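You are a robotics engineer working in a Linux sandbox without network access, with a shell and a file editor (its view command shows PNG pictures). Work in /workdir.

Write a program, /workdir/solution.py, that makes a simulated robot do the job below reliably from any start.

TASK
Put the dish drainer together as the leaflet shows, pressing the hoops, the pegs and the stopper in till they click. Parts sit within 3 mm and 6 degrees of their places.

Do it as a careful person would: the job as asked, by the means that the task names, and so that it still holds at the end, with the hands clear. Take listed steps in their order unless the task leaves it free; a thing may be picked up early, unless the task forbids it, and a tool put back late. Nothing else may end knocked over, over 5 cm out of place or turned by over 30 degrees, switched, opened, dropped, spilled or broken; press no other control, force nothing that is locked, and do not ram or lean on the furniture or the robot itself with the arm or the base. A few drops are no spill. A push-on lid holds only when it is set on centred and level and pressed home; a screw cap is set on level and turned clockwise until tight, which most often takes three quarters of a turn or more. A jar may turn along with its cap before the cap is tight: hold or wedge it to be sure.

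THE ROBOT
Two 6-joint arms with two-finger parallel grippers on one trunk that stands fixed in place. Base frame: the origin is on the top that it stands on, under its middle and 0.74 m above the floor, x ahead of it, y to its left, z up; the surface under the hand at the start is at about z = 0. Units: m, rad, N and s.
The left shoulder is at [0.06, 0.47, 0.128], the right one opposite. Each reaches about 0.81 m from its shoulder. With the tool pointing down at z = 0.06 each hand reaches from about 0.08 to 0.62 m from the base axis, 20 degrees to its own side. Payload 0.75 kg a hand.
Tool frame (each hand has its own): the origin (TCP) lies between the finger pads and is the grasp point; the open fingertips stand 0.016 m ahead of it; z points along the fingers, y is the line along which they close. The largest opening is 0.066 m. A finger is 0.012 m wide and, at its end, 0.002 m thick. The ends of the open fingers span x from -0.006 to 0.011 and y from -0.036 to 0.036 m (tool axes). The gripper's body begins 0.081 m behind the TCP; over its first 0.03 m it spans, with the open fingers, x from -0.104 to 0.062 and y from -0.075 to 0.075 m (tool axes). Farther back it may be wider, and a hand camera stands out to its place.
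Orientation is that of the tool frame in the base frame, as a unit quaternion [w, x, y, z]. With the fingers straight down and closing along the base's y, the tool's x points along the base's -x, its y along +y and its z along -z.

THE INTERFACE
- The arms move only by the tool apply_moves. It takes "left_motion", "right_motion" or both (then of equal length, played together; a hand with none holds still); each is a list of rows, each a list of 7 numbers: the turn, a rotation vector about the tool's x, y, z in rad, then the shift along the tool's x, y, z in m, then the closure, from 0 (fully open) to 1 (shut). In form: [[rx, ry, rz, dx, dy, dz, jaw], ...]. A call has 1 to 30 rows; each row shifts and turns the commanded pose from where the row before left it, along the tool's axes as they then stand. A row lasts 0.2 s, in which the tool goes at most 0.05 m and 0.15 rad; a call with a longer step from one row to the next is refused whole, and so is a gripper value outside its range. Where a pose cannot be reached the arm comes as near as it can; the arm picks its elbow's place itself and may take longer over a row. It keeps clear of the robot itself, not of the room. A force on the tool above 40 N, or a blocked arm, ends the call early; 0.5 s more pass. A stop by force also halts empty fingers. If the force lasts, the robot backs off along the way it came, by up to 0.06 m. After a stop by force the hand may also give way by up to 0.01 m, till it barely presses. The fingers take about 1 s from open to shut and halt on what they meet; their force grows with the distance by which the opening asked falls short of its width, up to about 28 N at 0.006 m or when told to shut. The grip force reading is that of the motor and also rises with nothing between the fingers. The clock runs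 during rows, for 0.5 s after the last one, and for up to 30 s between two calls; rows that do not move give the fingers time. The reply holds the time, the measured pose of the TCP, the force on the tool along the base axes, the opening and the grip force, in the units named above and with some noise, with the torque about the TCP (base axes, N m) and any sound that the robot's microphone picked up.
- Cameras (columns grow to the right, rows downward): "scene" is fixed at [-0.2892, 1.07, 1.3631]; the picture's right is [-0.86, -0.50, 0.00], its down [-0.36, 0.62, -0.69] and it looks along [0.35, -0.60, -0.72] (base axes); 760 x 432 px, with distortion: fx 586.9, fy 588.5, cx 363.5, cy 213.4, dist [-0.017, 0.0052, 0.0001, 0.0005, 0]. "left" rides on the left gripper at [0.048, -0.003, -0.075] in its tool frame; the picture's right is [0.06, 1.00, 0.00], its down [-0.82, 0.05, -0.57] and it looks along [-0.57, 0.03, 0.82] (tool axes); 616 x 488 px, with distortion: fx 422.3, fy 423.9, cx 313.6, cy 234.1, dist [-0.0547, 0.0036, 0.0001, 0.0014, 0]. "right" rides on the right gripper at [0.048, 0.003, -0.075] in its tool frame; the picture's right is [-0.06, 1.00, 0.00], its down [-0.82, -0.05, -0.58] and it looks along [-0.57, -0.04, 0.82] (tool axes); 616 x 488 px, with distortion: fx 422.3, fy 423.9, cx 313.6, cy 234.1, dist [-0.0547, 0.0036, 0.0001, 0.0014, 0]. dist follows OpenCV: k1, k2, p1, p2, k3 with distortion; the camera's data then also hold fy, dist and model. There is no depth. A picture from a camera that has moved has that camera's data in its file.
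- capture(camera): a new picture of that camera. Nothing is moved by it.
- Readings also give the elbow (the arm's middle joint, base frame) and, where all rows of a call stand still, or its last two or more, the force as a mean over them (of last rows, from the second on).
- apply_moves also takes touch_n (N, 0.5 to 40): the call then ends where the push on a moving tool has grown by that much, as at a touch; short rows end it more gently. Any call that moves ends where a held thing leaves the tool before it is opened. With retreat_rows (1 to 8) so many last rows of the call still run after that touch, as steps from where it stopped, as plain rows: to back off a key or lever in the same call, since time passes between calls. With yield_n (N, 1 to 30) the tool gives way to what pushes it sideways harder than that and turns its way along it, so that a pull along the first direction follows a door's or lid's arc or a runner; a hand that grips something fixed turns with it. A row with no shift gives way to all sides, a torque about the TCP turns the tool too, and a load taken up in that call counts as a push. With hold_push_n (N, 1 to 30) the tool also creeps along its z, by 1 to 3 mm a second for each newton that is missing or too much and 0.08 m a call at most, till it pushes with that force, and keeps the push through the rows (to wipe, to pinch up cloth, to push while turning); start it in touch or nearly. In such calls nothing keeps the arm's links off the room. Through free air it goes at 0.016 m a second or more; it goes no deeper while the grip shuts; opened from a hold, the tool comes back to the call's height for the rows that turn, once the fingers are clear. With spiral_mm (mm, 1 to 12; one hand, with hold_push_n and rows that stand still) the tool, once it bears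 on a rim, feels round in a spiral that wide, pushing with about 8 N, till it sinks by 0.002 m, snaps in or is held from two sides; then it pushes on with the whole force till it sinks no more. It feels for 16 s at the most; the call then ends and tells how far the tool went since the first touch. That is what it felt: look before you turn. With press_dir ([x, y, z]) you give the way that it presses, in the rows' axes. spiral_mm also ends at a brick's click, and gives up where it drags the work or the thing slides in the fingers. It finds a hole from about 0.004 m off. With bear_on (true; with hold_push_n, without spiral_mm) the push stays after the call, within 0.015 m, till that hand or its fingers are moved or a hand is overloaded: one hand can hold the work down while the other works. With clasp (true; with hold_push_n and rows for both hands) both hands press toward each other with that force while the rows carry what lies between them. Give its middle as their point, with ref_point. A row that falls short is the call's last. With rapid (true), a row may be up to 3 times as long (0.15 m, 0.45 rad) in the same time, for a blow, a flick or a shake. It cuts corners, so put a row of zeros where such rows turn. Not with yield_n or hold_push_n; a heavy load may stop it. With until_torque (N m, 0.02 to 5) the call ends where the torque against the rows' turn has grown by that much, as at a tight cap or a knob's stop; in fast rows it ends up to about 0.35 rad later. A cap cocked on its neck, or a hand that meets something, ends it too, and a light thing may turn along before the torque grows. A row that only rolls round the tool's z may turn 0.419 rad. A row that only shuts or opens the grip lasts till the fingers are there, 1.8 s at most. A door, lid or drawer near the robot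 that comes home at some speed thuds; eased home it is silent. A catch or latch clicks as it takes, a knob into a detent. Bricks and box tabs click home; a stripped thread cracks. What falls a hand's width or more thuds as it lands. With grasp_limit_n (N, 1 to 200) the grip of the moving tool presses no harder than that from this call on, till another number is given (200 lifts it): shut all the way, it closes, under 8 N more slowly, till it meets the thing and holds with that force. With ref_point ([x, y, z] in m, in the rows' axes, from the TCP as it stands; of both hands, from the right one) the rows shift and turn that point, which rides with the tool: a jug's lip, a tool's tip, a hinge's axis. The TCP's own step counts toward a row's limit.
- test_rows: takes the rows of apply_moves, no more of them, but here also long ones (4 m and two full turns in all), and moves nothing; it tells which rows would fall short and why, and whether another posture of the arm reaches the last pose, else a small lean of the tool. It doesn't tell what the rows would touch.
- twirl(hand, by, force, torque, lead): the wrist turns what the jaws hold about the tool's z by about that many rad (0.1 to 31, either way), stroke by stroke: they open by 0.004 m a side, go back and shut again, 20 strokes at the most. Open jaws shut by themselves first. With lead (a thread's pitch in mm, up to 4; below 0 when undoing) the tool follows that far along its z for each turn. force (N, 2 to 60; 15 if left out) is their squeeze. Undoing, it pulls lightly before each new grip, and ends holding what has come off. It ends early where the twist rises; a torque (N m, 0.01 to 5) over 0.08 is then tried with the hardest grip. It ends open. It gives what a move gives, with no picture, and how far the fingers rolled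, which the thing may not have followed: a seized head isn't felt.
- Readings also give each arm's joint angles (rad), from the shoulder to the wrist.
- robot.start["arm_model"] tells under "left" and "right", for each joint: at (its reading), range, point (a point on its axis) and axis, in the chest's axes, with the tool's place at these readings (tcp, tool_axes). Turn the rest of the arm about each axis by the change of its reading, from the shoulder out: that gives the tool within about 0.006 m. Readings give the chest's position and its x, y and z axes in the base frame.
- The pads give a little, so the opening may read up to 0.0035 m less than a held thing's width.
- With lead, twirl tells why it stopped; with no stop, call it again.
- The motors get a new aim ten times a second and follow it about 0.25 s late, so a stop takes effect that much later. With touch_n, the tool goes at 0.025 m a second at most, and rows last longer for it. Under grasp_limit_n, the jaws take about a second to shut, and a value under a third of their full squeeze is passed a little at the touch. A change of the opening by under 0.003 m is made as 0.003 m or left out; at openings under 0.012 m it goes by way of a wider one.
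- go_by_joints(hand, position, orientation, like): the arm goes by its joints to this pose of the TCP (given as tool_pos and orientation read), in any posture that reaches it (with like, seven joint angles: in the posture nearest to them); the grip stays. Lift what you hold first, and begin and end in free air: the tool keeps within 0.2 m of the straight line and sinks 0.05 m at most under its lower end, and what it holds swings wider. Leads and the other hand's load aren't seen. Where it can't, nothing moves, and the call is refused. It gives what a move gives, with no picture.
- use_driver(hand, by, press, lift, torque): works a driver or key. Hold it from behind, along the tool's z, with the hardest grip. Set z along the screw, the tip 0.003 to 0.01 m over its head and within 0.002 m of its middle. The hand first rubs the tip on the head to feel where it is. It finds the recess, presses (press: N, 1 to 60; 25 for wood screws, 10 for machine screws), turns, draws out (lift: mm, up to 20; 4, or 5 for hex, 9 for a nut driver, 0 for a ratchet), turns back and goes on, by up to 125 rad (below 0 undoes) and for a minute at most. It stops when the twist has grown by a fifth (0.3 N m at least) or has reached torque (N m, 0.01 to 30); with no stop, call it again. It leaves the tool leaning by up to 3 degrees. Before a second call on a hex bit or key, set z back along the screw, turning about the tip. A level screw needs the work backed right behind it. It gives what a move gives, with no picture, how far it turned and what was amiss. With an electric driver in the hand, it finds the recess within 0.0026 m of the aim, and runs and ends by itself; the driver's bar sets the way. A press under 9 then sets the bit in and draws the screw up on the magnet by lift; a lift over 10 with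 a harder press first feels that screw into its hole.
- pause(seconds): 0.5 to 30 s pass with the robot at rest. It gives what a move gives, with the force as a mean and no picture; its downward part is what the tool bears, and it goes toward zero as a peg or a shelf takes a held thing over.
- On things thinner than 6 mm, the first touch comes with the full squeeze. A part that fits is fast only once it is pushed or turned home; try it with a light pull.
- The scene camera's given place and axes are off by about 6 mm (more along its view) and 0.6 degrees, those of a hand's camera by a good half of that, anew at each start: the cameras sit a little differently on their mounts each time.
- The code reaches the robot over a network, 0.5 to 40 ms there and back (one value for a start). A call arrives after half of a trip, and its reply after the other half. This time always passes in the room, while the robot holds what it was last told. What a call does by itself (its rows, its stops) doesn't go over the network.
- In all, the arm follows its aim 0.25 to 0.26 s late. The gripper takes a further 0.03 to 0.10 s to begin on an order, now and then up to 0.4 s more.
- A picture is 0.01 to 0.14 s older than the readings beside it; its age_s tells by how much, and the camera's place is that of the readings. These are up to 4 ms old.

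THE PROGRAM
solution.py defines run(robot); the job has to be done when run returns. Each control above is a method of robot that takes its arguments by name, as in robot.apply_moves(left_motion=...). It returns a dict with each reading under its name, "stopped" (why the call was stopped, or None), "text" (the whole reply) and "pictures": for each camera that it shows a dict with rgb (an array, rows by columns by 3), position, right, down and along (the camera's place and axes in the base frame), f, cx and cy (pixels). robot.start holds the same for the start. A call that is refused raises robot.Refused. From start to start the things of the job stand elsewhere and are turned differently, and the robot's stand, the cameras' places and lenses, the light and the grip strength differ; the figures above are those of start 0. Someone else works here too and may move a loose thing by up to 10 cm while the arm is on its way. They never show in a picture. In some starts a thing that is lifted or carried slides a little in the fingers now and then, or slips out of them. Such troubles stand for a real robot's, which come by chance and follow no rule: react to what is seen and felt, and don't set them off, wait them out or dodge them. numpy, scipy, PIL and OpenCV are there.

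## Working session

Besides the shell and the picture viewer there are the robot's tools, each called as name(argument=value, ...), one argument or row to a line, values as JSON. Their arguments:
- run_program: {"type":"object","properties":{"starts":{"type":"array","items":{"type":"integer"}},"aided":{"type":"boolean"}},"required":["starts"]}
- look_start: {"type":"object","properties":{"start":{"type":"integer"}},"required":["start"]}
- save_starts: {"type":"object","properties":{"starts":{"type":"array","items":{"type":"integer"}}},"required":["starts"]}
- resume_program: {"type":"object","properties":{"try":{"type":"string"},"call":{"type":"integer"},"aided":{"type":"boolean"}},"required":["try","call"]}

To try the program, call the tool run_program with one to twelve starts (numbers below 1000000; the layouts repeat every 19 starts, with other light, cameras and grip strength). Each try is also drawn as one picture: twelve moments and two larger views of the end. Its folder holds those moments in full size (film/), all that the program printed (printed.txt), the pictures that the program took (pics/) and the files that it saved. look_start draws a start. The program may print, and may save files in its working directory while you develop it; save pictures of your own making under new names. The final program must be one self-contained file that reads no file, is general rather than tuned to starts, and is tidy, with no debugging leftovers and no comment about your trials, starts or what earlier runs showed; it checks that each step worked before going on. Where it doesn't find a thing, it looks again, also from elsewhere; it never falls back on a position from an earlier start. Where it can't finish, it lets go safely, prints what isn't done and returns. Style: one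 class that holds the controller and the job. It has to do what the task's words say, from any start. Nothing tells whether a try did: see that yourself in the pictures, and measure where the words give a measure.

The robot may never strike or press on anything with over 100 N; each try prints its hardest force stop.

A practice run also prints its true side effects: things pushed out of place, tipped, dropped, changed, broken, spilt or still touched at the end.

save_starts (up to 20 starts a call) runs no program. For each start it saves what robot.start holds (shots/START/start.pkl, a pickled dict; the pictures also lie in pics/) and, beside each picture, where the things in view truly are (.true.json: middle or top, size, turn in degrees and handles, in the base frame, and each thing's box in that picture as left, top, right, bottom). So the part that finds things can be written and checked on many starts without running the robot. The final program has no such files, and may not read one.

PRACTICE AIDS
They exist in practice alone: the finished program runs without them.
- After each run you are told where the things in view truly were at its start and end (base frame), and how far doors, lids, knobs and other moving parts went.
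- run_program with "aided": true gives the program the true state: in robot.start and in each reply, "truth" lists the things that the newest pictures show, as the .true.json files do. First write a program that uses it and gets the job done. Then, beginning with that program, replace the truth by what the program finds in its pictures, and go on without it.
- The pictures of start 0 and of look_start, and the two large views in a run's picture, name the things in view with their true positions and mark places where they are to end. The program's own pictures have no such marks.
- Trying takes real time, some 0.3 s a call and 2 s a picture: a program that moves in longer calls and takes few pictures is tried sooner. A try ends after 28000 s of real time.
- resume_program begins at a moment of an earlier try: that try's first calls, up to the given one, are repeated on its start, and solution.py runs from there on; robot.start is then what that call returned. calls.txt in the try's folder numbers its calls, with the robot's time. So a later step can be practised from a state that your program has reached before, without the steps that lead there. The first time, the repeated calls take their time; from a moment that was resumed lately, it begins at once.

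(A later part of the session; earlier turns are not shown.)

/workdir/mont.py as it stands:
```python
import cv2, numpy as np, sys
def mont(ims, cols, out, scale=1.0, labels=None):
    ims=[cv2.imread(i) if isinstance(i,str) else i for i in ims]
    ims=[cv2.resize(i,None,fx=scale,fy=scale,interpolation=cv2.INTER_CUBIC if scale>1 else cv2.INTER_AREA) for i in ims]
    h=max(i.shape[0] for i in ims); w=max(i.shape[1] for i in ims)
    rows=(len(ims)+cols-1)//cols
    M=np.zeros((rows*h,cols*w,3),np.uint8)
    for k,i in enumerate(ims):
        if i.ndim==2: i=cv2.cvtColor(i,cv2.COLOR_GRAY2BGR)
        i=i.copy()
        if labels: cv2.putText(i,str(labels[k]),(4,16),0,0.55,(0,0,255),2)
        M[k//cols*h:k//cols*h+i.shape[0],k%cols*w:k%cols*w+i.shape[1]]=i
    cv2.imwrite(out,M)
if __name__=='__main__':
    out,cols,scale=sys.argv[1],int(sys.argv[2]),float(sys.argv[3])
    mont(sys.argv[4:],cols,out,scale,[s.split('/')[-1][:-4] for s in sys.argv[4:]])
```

View /workdir/v/scenes.png

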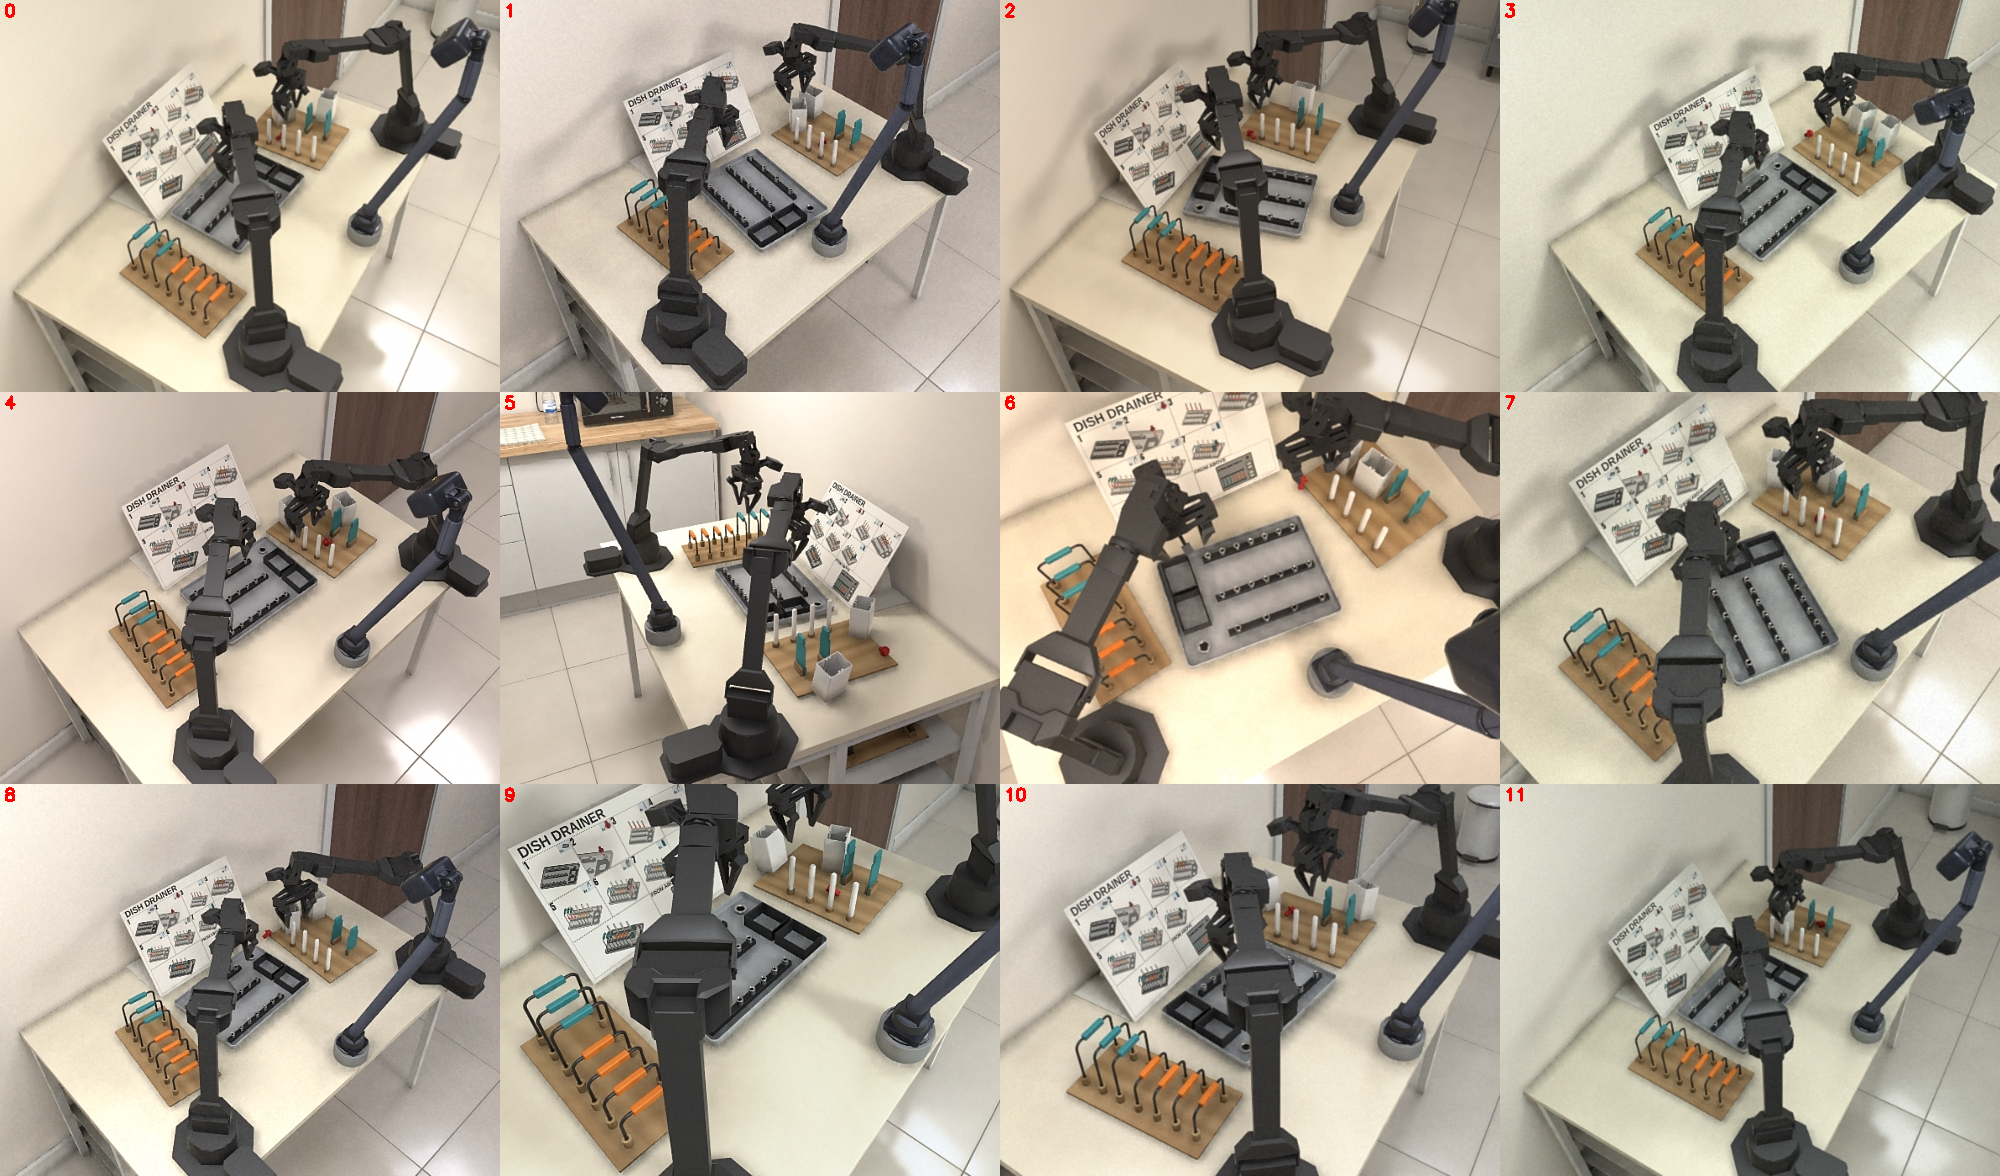

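View /workdir/v/s0.png

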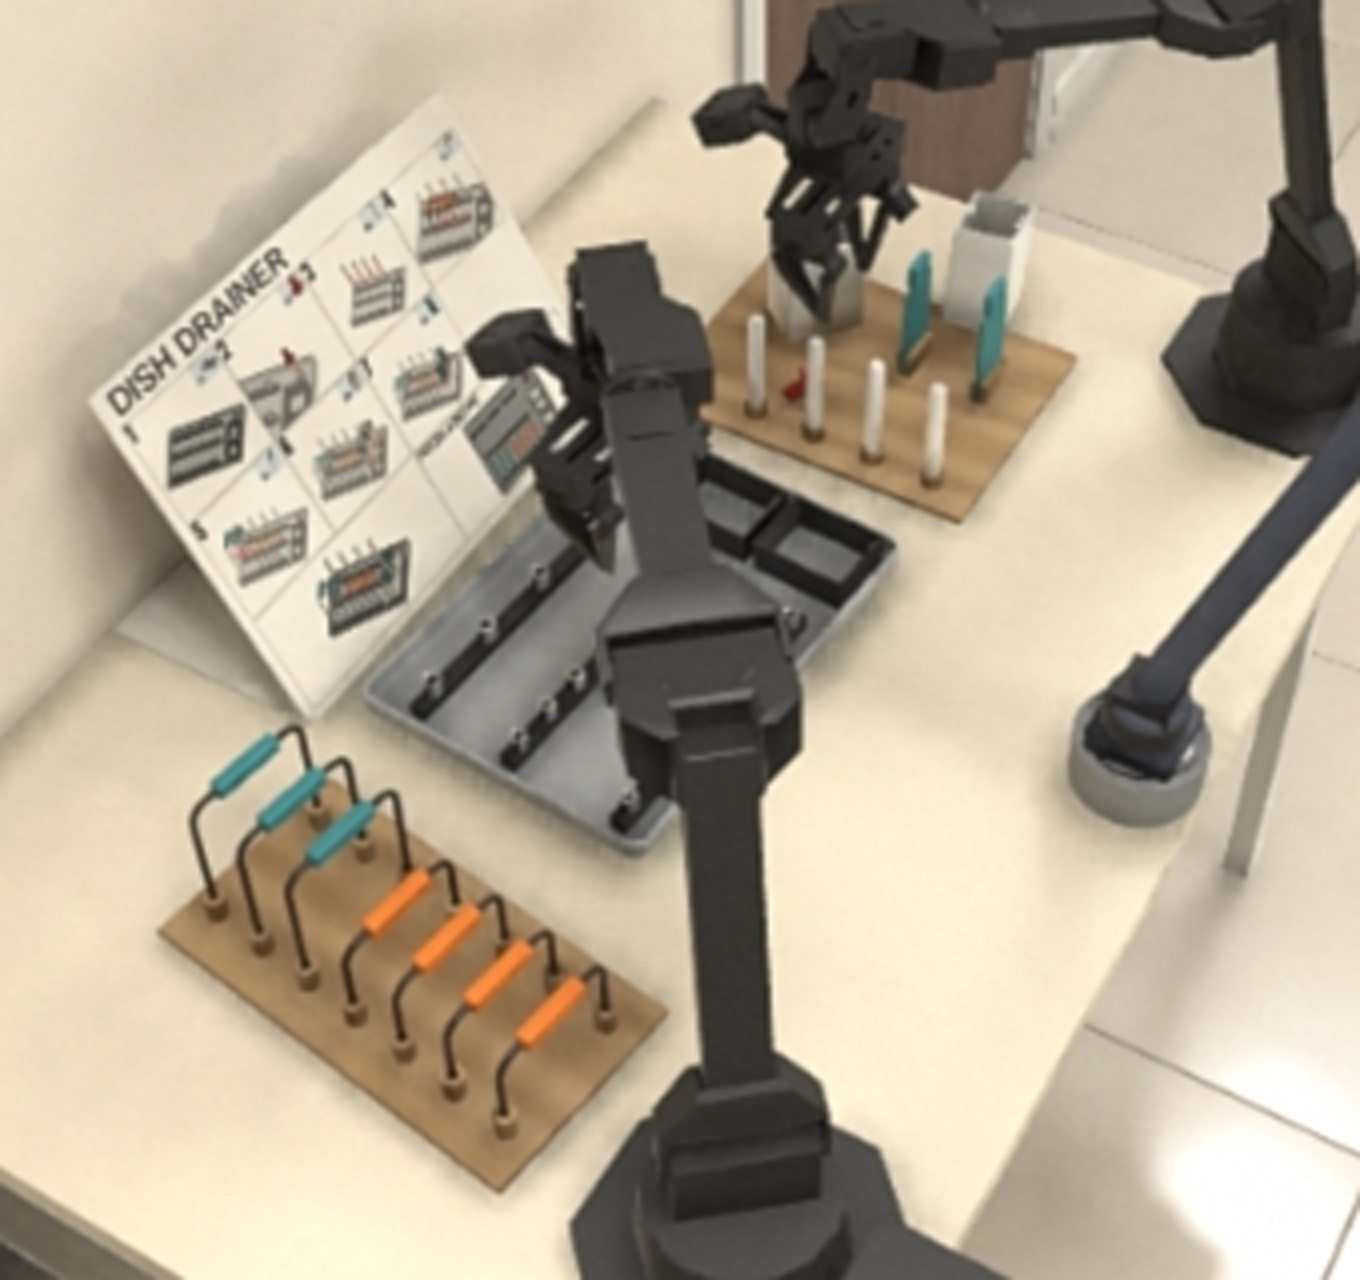

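```bash
cd /workdir; cat > solution.py <<'EOF'
import numpy as np, pickle, json
from scipy.spatial.transform import Rotation as Rot
def q2R(q): return Rot.from_quat([q[1],q[2],q[3],q[0]]).as_matrix()
DOWN=np.diag([-1.,1,-1])
def Rz(a): return Rot.from_euler('z',a,degrees=True).as_matrix()
def Ry(a): return Rot.from_euler('y',a,degrees=True).as_matrix()
def run(robot):
    st=robot.start
    print(json.dumps(st.get('truth'),default=str))
    print([m for m in dir(robot) if not m.startswith('_')])
    cmd={h:(np.array(st[h+'_tool_pos']),q2R(st[h+'_orientation'])) for h in('left','right')}
    log=[]
    def go(h,p,R,jaw=0):
        p0,R0=cmd[h]; p=np.array(p,float)
        rv=Rot.from_matrix(R0.T@R).as_rotvec()
        n=int(max(2,np.ceil(np.linalg.norm(p-p0)/0.03),np.ceil(np.linalg.norm(rv)/0.12)))
        rows=[];Rc=R0
        for i in range(n):
            rows.append([*(rv/n),*(Rc.T@(p-p0)/n),jaw]); Rc=Rc@Rot.from_rotvec(rv/n).as_matrix()
        r=robot.apply_moves(**{h+'_motion':[list(map(float,x)) for x in rows]})
        cmd[h]=(p,R)
        print(h,'cmd',p,'err mm',np.round((np.array(r[h+'_tool_pos'])-p)*1e3,1),'rot err',np.round(Rot.from_matrix(q2R(r[h+'_orientation'])@R.T).as_rotvec(degrees=True),2),r['stopped'],list(r['pictures']) if r.get('pictures') else None, r['t'])
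        return r
    def cap(c):
        r=robot.capture(camera=c); log.append(r); return r
    r=go('right',[0.25,-0.3,0.27],DOWN); print(r['text']); print(r.keys())
    r=cap('right'); print(r['text'])
    go('left',[0.40,0.15,0.30],Ry(-20)@DOWN); cap('left')
    go('left',[0.48,0.15,0.22],Ry(-20)@DOWN); cap('left')
    go('left',[0.48,0.05,0.22],Ry(-20)@DOWN); cap('left')
    go('left',[0.48,-0.03,0.22],Ry(-20)@DOWN); cap('left')
    go('left',[0.55,-0.03,0.27],Ry(-20)@DOWN); cap('left')
    go('left',[0.55,0.07,0.27],Ry(-20)@DOWN); cap('left')
    go('left',[0.55,0.17,0.27],Ry(-20)@DOWN); cap('left')
    go('left',[0.30,0.07,0.27],Ry(15)@DOWN); cap('left')
    go('left',[0.25,0.35,0.27],Ry(0)@DOWN); cap('left'); cap('scene')
    go('right',[0.36,-0.3,0.27],Ry(20)@DOWN); cap('right')
    go('right',[0.36,-0.05,0.12],Ry(20)@DOWN); cap('right')
    go('right',[0.28,-0.04,0.10],Ry(0)@DOWN); cap('right')
    pickle.dump(log,open('log.pkl','wb'))
EOF
```

```text
(no output)
```

run_program(
  starts=[0],
  aided=true,
)

```text
start 0: the program ran to its end; ended at 21 s after 27 calls; force stops 0; side effects: none; picture: runs/002_start0/film.png
truly, at the start (base frame, m): drainer base middle [0.387, 0.067, 0.018], turned -94.0 degrees; cutlery holder middle [0.324, -0.41, 0.054], turned 9.0 degrees; cutlery divider middle [0.343, -0.31, 0.066], turned -90.0 degrees; cutlery holder middle [0.445, -0.321, 0.057], turned 139.0 degrees; cutlery divider middle [0.273, -0.31, 0.066], turned -90.0 degrees; tall plate hoop middle [0.492, 0.39, 0.07], turned -8.0 degrees; tall plate hoop middle [0.448, 0.397, 0.07], turned -8.0 degrees; tall plate hoop middle [0.403, 0.403, 0.07], turned -8.0 degrees; low plate hoop middle [0.359, 0.409, 0.05], turned -8.0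 degrees; low plate hoop middle [0.314, 0.415, 0.05], turned -8.0 degrees; low plate hoop middle [0.269, 0.422, 0.05], turned -8.0 degrees; low plate hoop middle [0.225, 0.428, 0.05], turned -8.0 degrees; glass peg middle [0.263, -0.187, 0.062], turned -90.0 degrees; glass peg middle [0.318, -0.187, 0.062], turned -90.0 degrees; glass peg middle [0.373, -0.187, 0.062], turned -90.0 degrees; glass peg middle [0.428, -0.187, 0.062], turned -90.0 degrees
truly, at the end (base frame, m): drainer base middle [0.387, 0.067, 0.018], turned -94.0 degrees; cutlery holder middle [0.324, -0.41, 0.054], turned 9.0 degrees; cutlery divider middle [0.343, -0.31, 0.066], turned -90.0 degrees; cutlery holder middle [0.445, -0.321, 0.057], turned 139.0 degrees; cutlery divider middle [0.273, -0.31, 0.066], turned -90.0 degrees; tall plate hoop middle [0.492, 0.39, 0.07], turned -8.0 degrees; tall plate hoop middle [0.448, 0.397, 0.07], turned -8.0 degrees; tall plate hoop middle [0.403, 0.403, 0.07], turned -8.0 degrees; low plate hoop middle [0.359, 0.409, 0.05], turned -8.0 degrees; low plate hoop middle [0.314, 0.415, 0.05], turned -8.0 degrees; low plate hoop middle [0.269, 0.422, 0.05], turned -8.0 degrees; low plate hoop middle [0.225, 0.428, 0.05], turned -8.0 degrees; glass peg middle [0.263, -0.187, 0.062], turned -90.0 degrees; glass peg middle [0.373, -0.187, 0.062], turned -90.0 degrees; glass peg middle [0.428, -0.187, 0.062], turned -90.0 degrees; drain stopper middle [0.404, -0.225, 0.021], turned 73.0 degrees
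0.114]}]
['Refused', 'start']
right cmd [ 0.25 -0.3   0.27] err mm [ 3.3  3.1 -0.9] rot err [ 0.23 -0.11  0.  ] None None 2.0
t: 2.0
left_tool_pos: [0.3205, 0.151, 0.2401]
left_orientation: [-0.004, 0.0, 1.0, 0.004]
left_wrist_force: [-1.9, 0.3, -1.6]
left_ft_torque: [-0.12, -0.15, 0.02]
left_opening: 0.066
left_finger_force: 0.1
left_joint angles: [0.885, 0.194, 0.0, 1.281, 0.002, 1.681, 0.885]
left_elbow: [0.133, 0.3799, 0.411]
right_tool_pos: [0.2533, -0.2969, 0.2691]
right_orientation: [0.001, 0.0, 1.0, 0.002]
right_wrist_force: [3.7, 4.1, 3.8]
right_ft_torque: [0.11, -0.2, -0.02]
right_opening: 0.066
right_finger_force: 0.0
right_joint angles: [0.73, -0.323, 0.0, 1.77, 0.002, 1.693, 0.73]
right_elbow: [0.031, -0.496, 0.4309]
right joints allow a turn about the tool's z of: [2.269, -3.665]
chest position: [0.0002, 0.0, 0.128]
chest axes: [[1.0, 0.0, 0.0], [0.0, 1.0, 0.0], [0.0, 0.0, 1.0]]
dict_keys(['stopped', 'text', 't', 'left_tool_pos', 'left_orientation', 'left_wrist_force', 'left_ft_torque', 'left_opening', 'left_finger_force', 'left_joint angles', 'left_elbow', 'right_tool_pos', 'right_orientation', 'right_wrist_force', 'right_ft_torque', 'right_opening', 'right_finger_force', 'right_joint angles', 'right_elbow', "right joints allow a turn about the tool's z of", 'chest position', 'chest axes', 'truth', 'pictures'])
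taken
left cmd [0.4  0.15 0.3 ] err mm [-5.   1.7  2.7] rot err [ 0.04  0.66 -0.23] None None 3.4
left cmd [0.48 0.15 0.22] err mm [-3.   0.2  1.5] rot err [ 0.27  0.66 -0.19] None None 4.8
left cmd [0.48 0.05 0.22] err mm [ 0.5 16.   2. ] rot err [-0.23  0.19 -0.04] None None 6.2
left cmd [ 0.48 -0.03  0.22] err mm [-0.1 94.1  1.3] rot err [-0.34  0.19 -0.06] None None 6.9
left cmd [ 0.55 -0.03  0.27] err mm [-70.1  94.1 -48.6] rot err [-0.34  0.08 -0.06] None None 7.7
left cmd [0.55 0.07 0.27] err mm [-69.2  91.6 -63.2] rot err [ 0.83  1.36 -0.09] None None 9.2
left cmd [0.55 0.17 0.27] err mm [-68.8  90.9 -59.2] rot err [ 0.38  1.47 -0.17] None None 10.6
left cmd [0.3  0.07 0.27] err mm [-66.4  92.4 -55. ] rot err [ 0.44 -0.07 -0.17] None None 12.9
left cmd [0.25 0.35 0.27] err mm [-68.3  93.1 -49.5] rot err [-0.92 -0.34 -0.34] None None 15.5
right cmd [ 0.36 -0.3   0.27] err mm [-2.6 -1.9  2.3] rot err [ 0.21 -0.55 -0.15] None None 17.0
right cmd [ 0.36 -0.05  0.12] err mm [ 1.9 -2.2  2.8] rot err [-0.15 -0.55 -0.21] None None 19.6
right cmd [ 0.28 -0.04  0.1 ] err mm [  1.6   1.4 -11. ] rot err [-1.15  0.8  -0.34] None None 20.7
```

```bash
cd /workdir; ls runs/002_start0 runs/002_start0/*/; cat runs/002_start0/calls.txt | cut -c1-250; head -c 1500 runs/002_start0/printed.txt; python3 mont.py v/a.png 3 1 runs/002_start0/pics/0{0[0-9],1[0-9]}*_left.png
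```

```text
runs/002_start0:
calls.txt
film
film.png
log.pkl
pics
printed.txt
solution.py

runs/002_start0/film/:
00_0s.png
01_0s.png
02_6s.png
03_6s.png
04_13s.png
05_13s.png
06_16s.png
07_16s.png
08_21s.png
09_21s.png
10_21s.png
11_21s.png

runs/002_start0/pics/:
000_left.json
000_left.png
000_right.json
000_right.png
000_scene.json
000_scene.png
002_right.json
002_right.png
004_left.json
004_left.png
006_left.json
006_left.png
009_left.json
009_left.png
011_left.json
011_left.png
013_left.json
013_left.png
015_left.json
015_left.png
017_left.json
017_left.png
020_left.json
020_left.png
022_left.json
022_left.png
023_scene.json
023_scene.png
025_right.json
025_right.png
027_right.json
027_right.png
030_right.json
030_right.png
1 2.0 s apply_moves
2 2.0 s capture
3 3.4 s apply_moves
4 3.5 s capture
5 4.8 s apply_moves
6 4.8 s capture
7 6.2 s apply_moves
8 6.2 s capture
9 6.9 s apply_moves
10 7.0 s capture
11 7.7 s apply_moves
12 7.7 s capture
13 9.2 s apply_moves
14 9.2 s capture
15 10.6 s apply_moves
16 10.6 s capture
17 12.9 s apply_moves
18 13.0 s capture
19 15.5 s apply_moves
20 15.5 s capture
21 15.6 s capture
22 17.0 s apply_moves
23 17.0 s capture
24 19.6 s apply_moves
25 19.6 s capture
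26 20.7 s apply_moves
27 20.8 s capture
[{"name": "drainer base", "centre": [0.387, 0.067, 0.018], "size": [0.36, 0.26, 0.036], "yaw": -94.0, "tilt": 0, "foot_top_z": [0.0, 0.036]}, {"name": "cutlery holder", "centre": [0.324, -0.41, 0.054], "size": [0.054, 0.072, 0.095], "yaw": 9.0, "tilt": 10, "foot_top_z": [0.0, 0.107]}, {"name": "cutlery divider", "centre": [0.343, -0.31, 0.066], "size": [0.047, 0.008, 0.114], "yaw": -90.0, "tilt": 0, "foot_top_z": [0.009, 0.123]}, {"name": "cutlery holder", "centre": [0.445, -0.321, 0.057], "size": [0.054, 0.072, 0.095], "yaw": 139.0, "tilt": 0, "foot_top_z": [0.009, 0.104]}, {"name": "cutlery divider", "centre": [0.273, -0.31, 0.066], "size": [0.047, 0.008, 0.114], "yaw": -90.0, "tilt": 0, "foot_top_z": [0.009, 0.123]}, {"name": "tall plate hoop", "centre": [0.492, 0.39, 0.07], "size": [0.012, 0.108, 0.122], "yaw": -8.0, "tilt": 0, "foot_top_z": [0.009, 0.131]}, {"name": "tall plate hoop", "centre": [0.448, 0.397, 0.07], "size": [0.012, 0.108, 0.122], "yaw": -8.0, "tilt": 0, "foot_top_z": [0.009, 0.131]}, {"name": "tall plate hoop", "centre": [0.403, 0.403, 0.07], "size": [0.012, 0.108, 0.122], "yaw": -8.0, "tilt": 0, "foot_top_z": [0.009, 0.131]}, {"name": "low plate hoop", "centre": [0.359, 0.409, 0.05], "size": [0.012, 0.108, 0.082], "yaw": -8.0, "tilt": 0, "foot_top_z": [0.009, 0.091]}, {"name": "low plate hoop", "centre": [0.314, 0.415, 0.05], "size": [0.012, 0.108, 0.082], "yaw": -8.0, "tilt": 0, "foot_top_z": [0.009, 0.091]}, {"name": "low plate hoop", "centre": [0.269
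```

View /workdir/runs/002_start0/film.png

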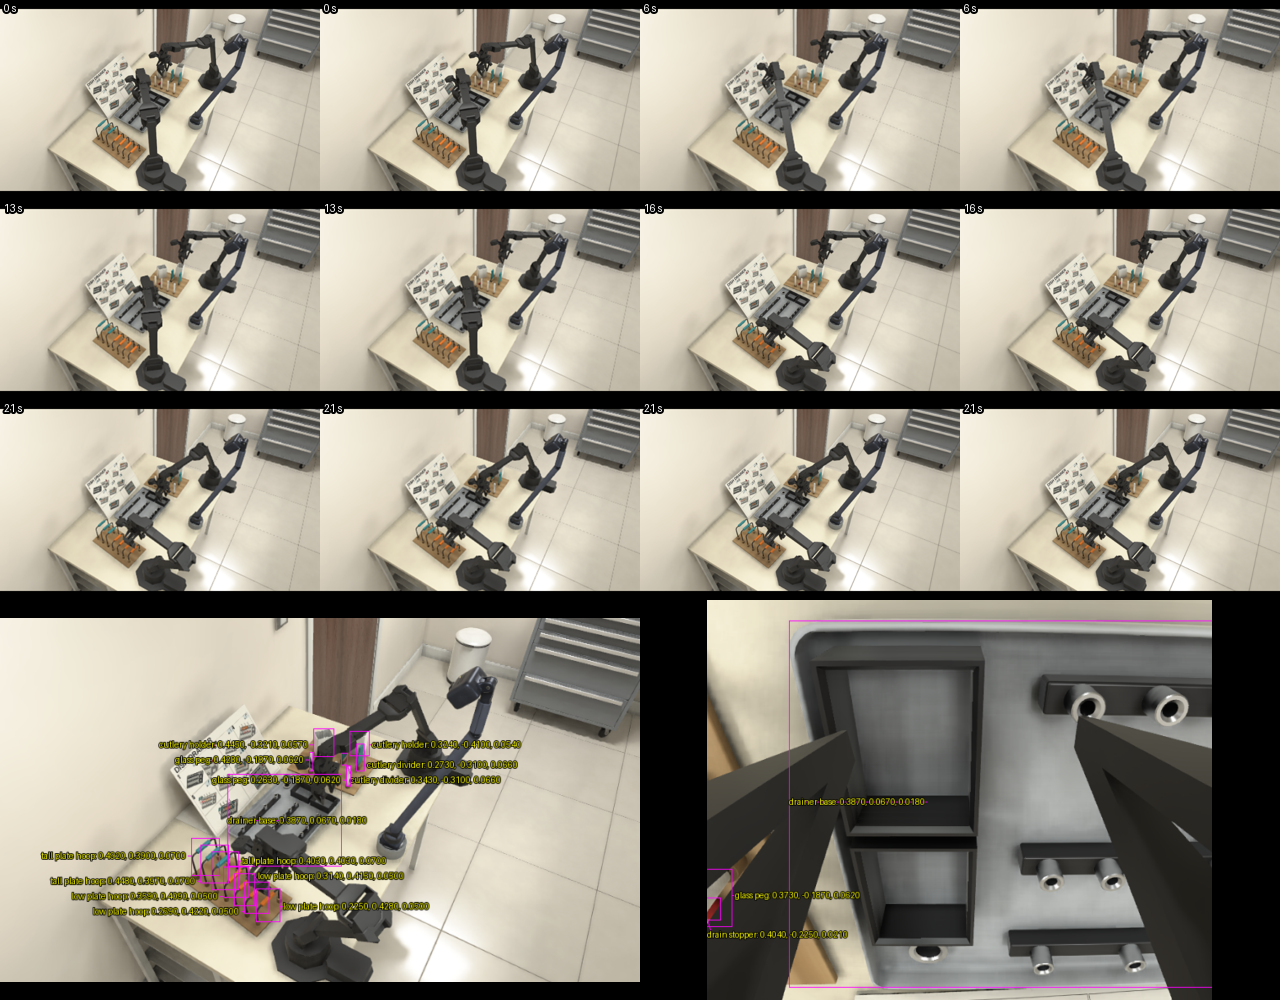

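```bash
cd /workdir; python3 -c "
from mont import *
R=lambda n: cv2.rotate(cv2.imread(f'runs/002_start0/pics/{n}.png'),cv2.ROTATE_180)
mont([R('004_left'),R('006_left'),R('009_left'),R('013_left')],2,'v/a.png',1.6)
mont([R('002_right'),R('020_left'),R('022_left'),R('025_right'),R('027_right'),R('030_right')],3,'v/b.png',1.05)
"
```

```text
(no output)
```

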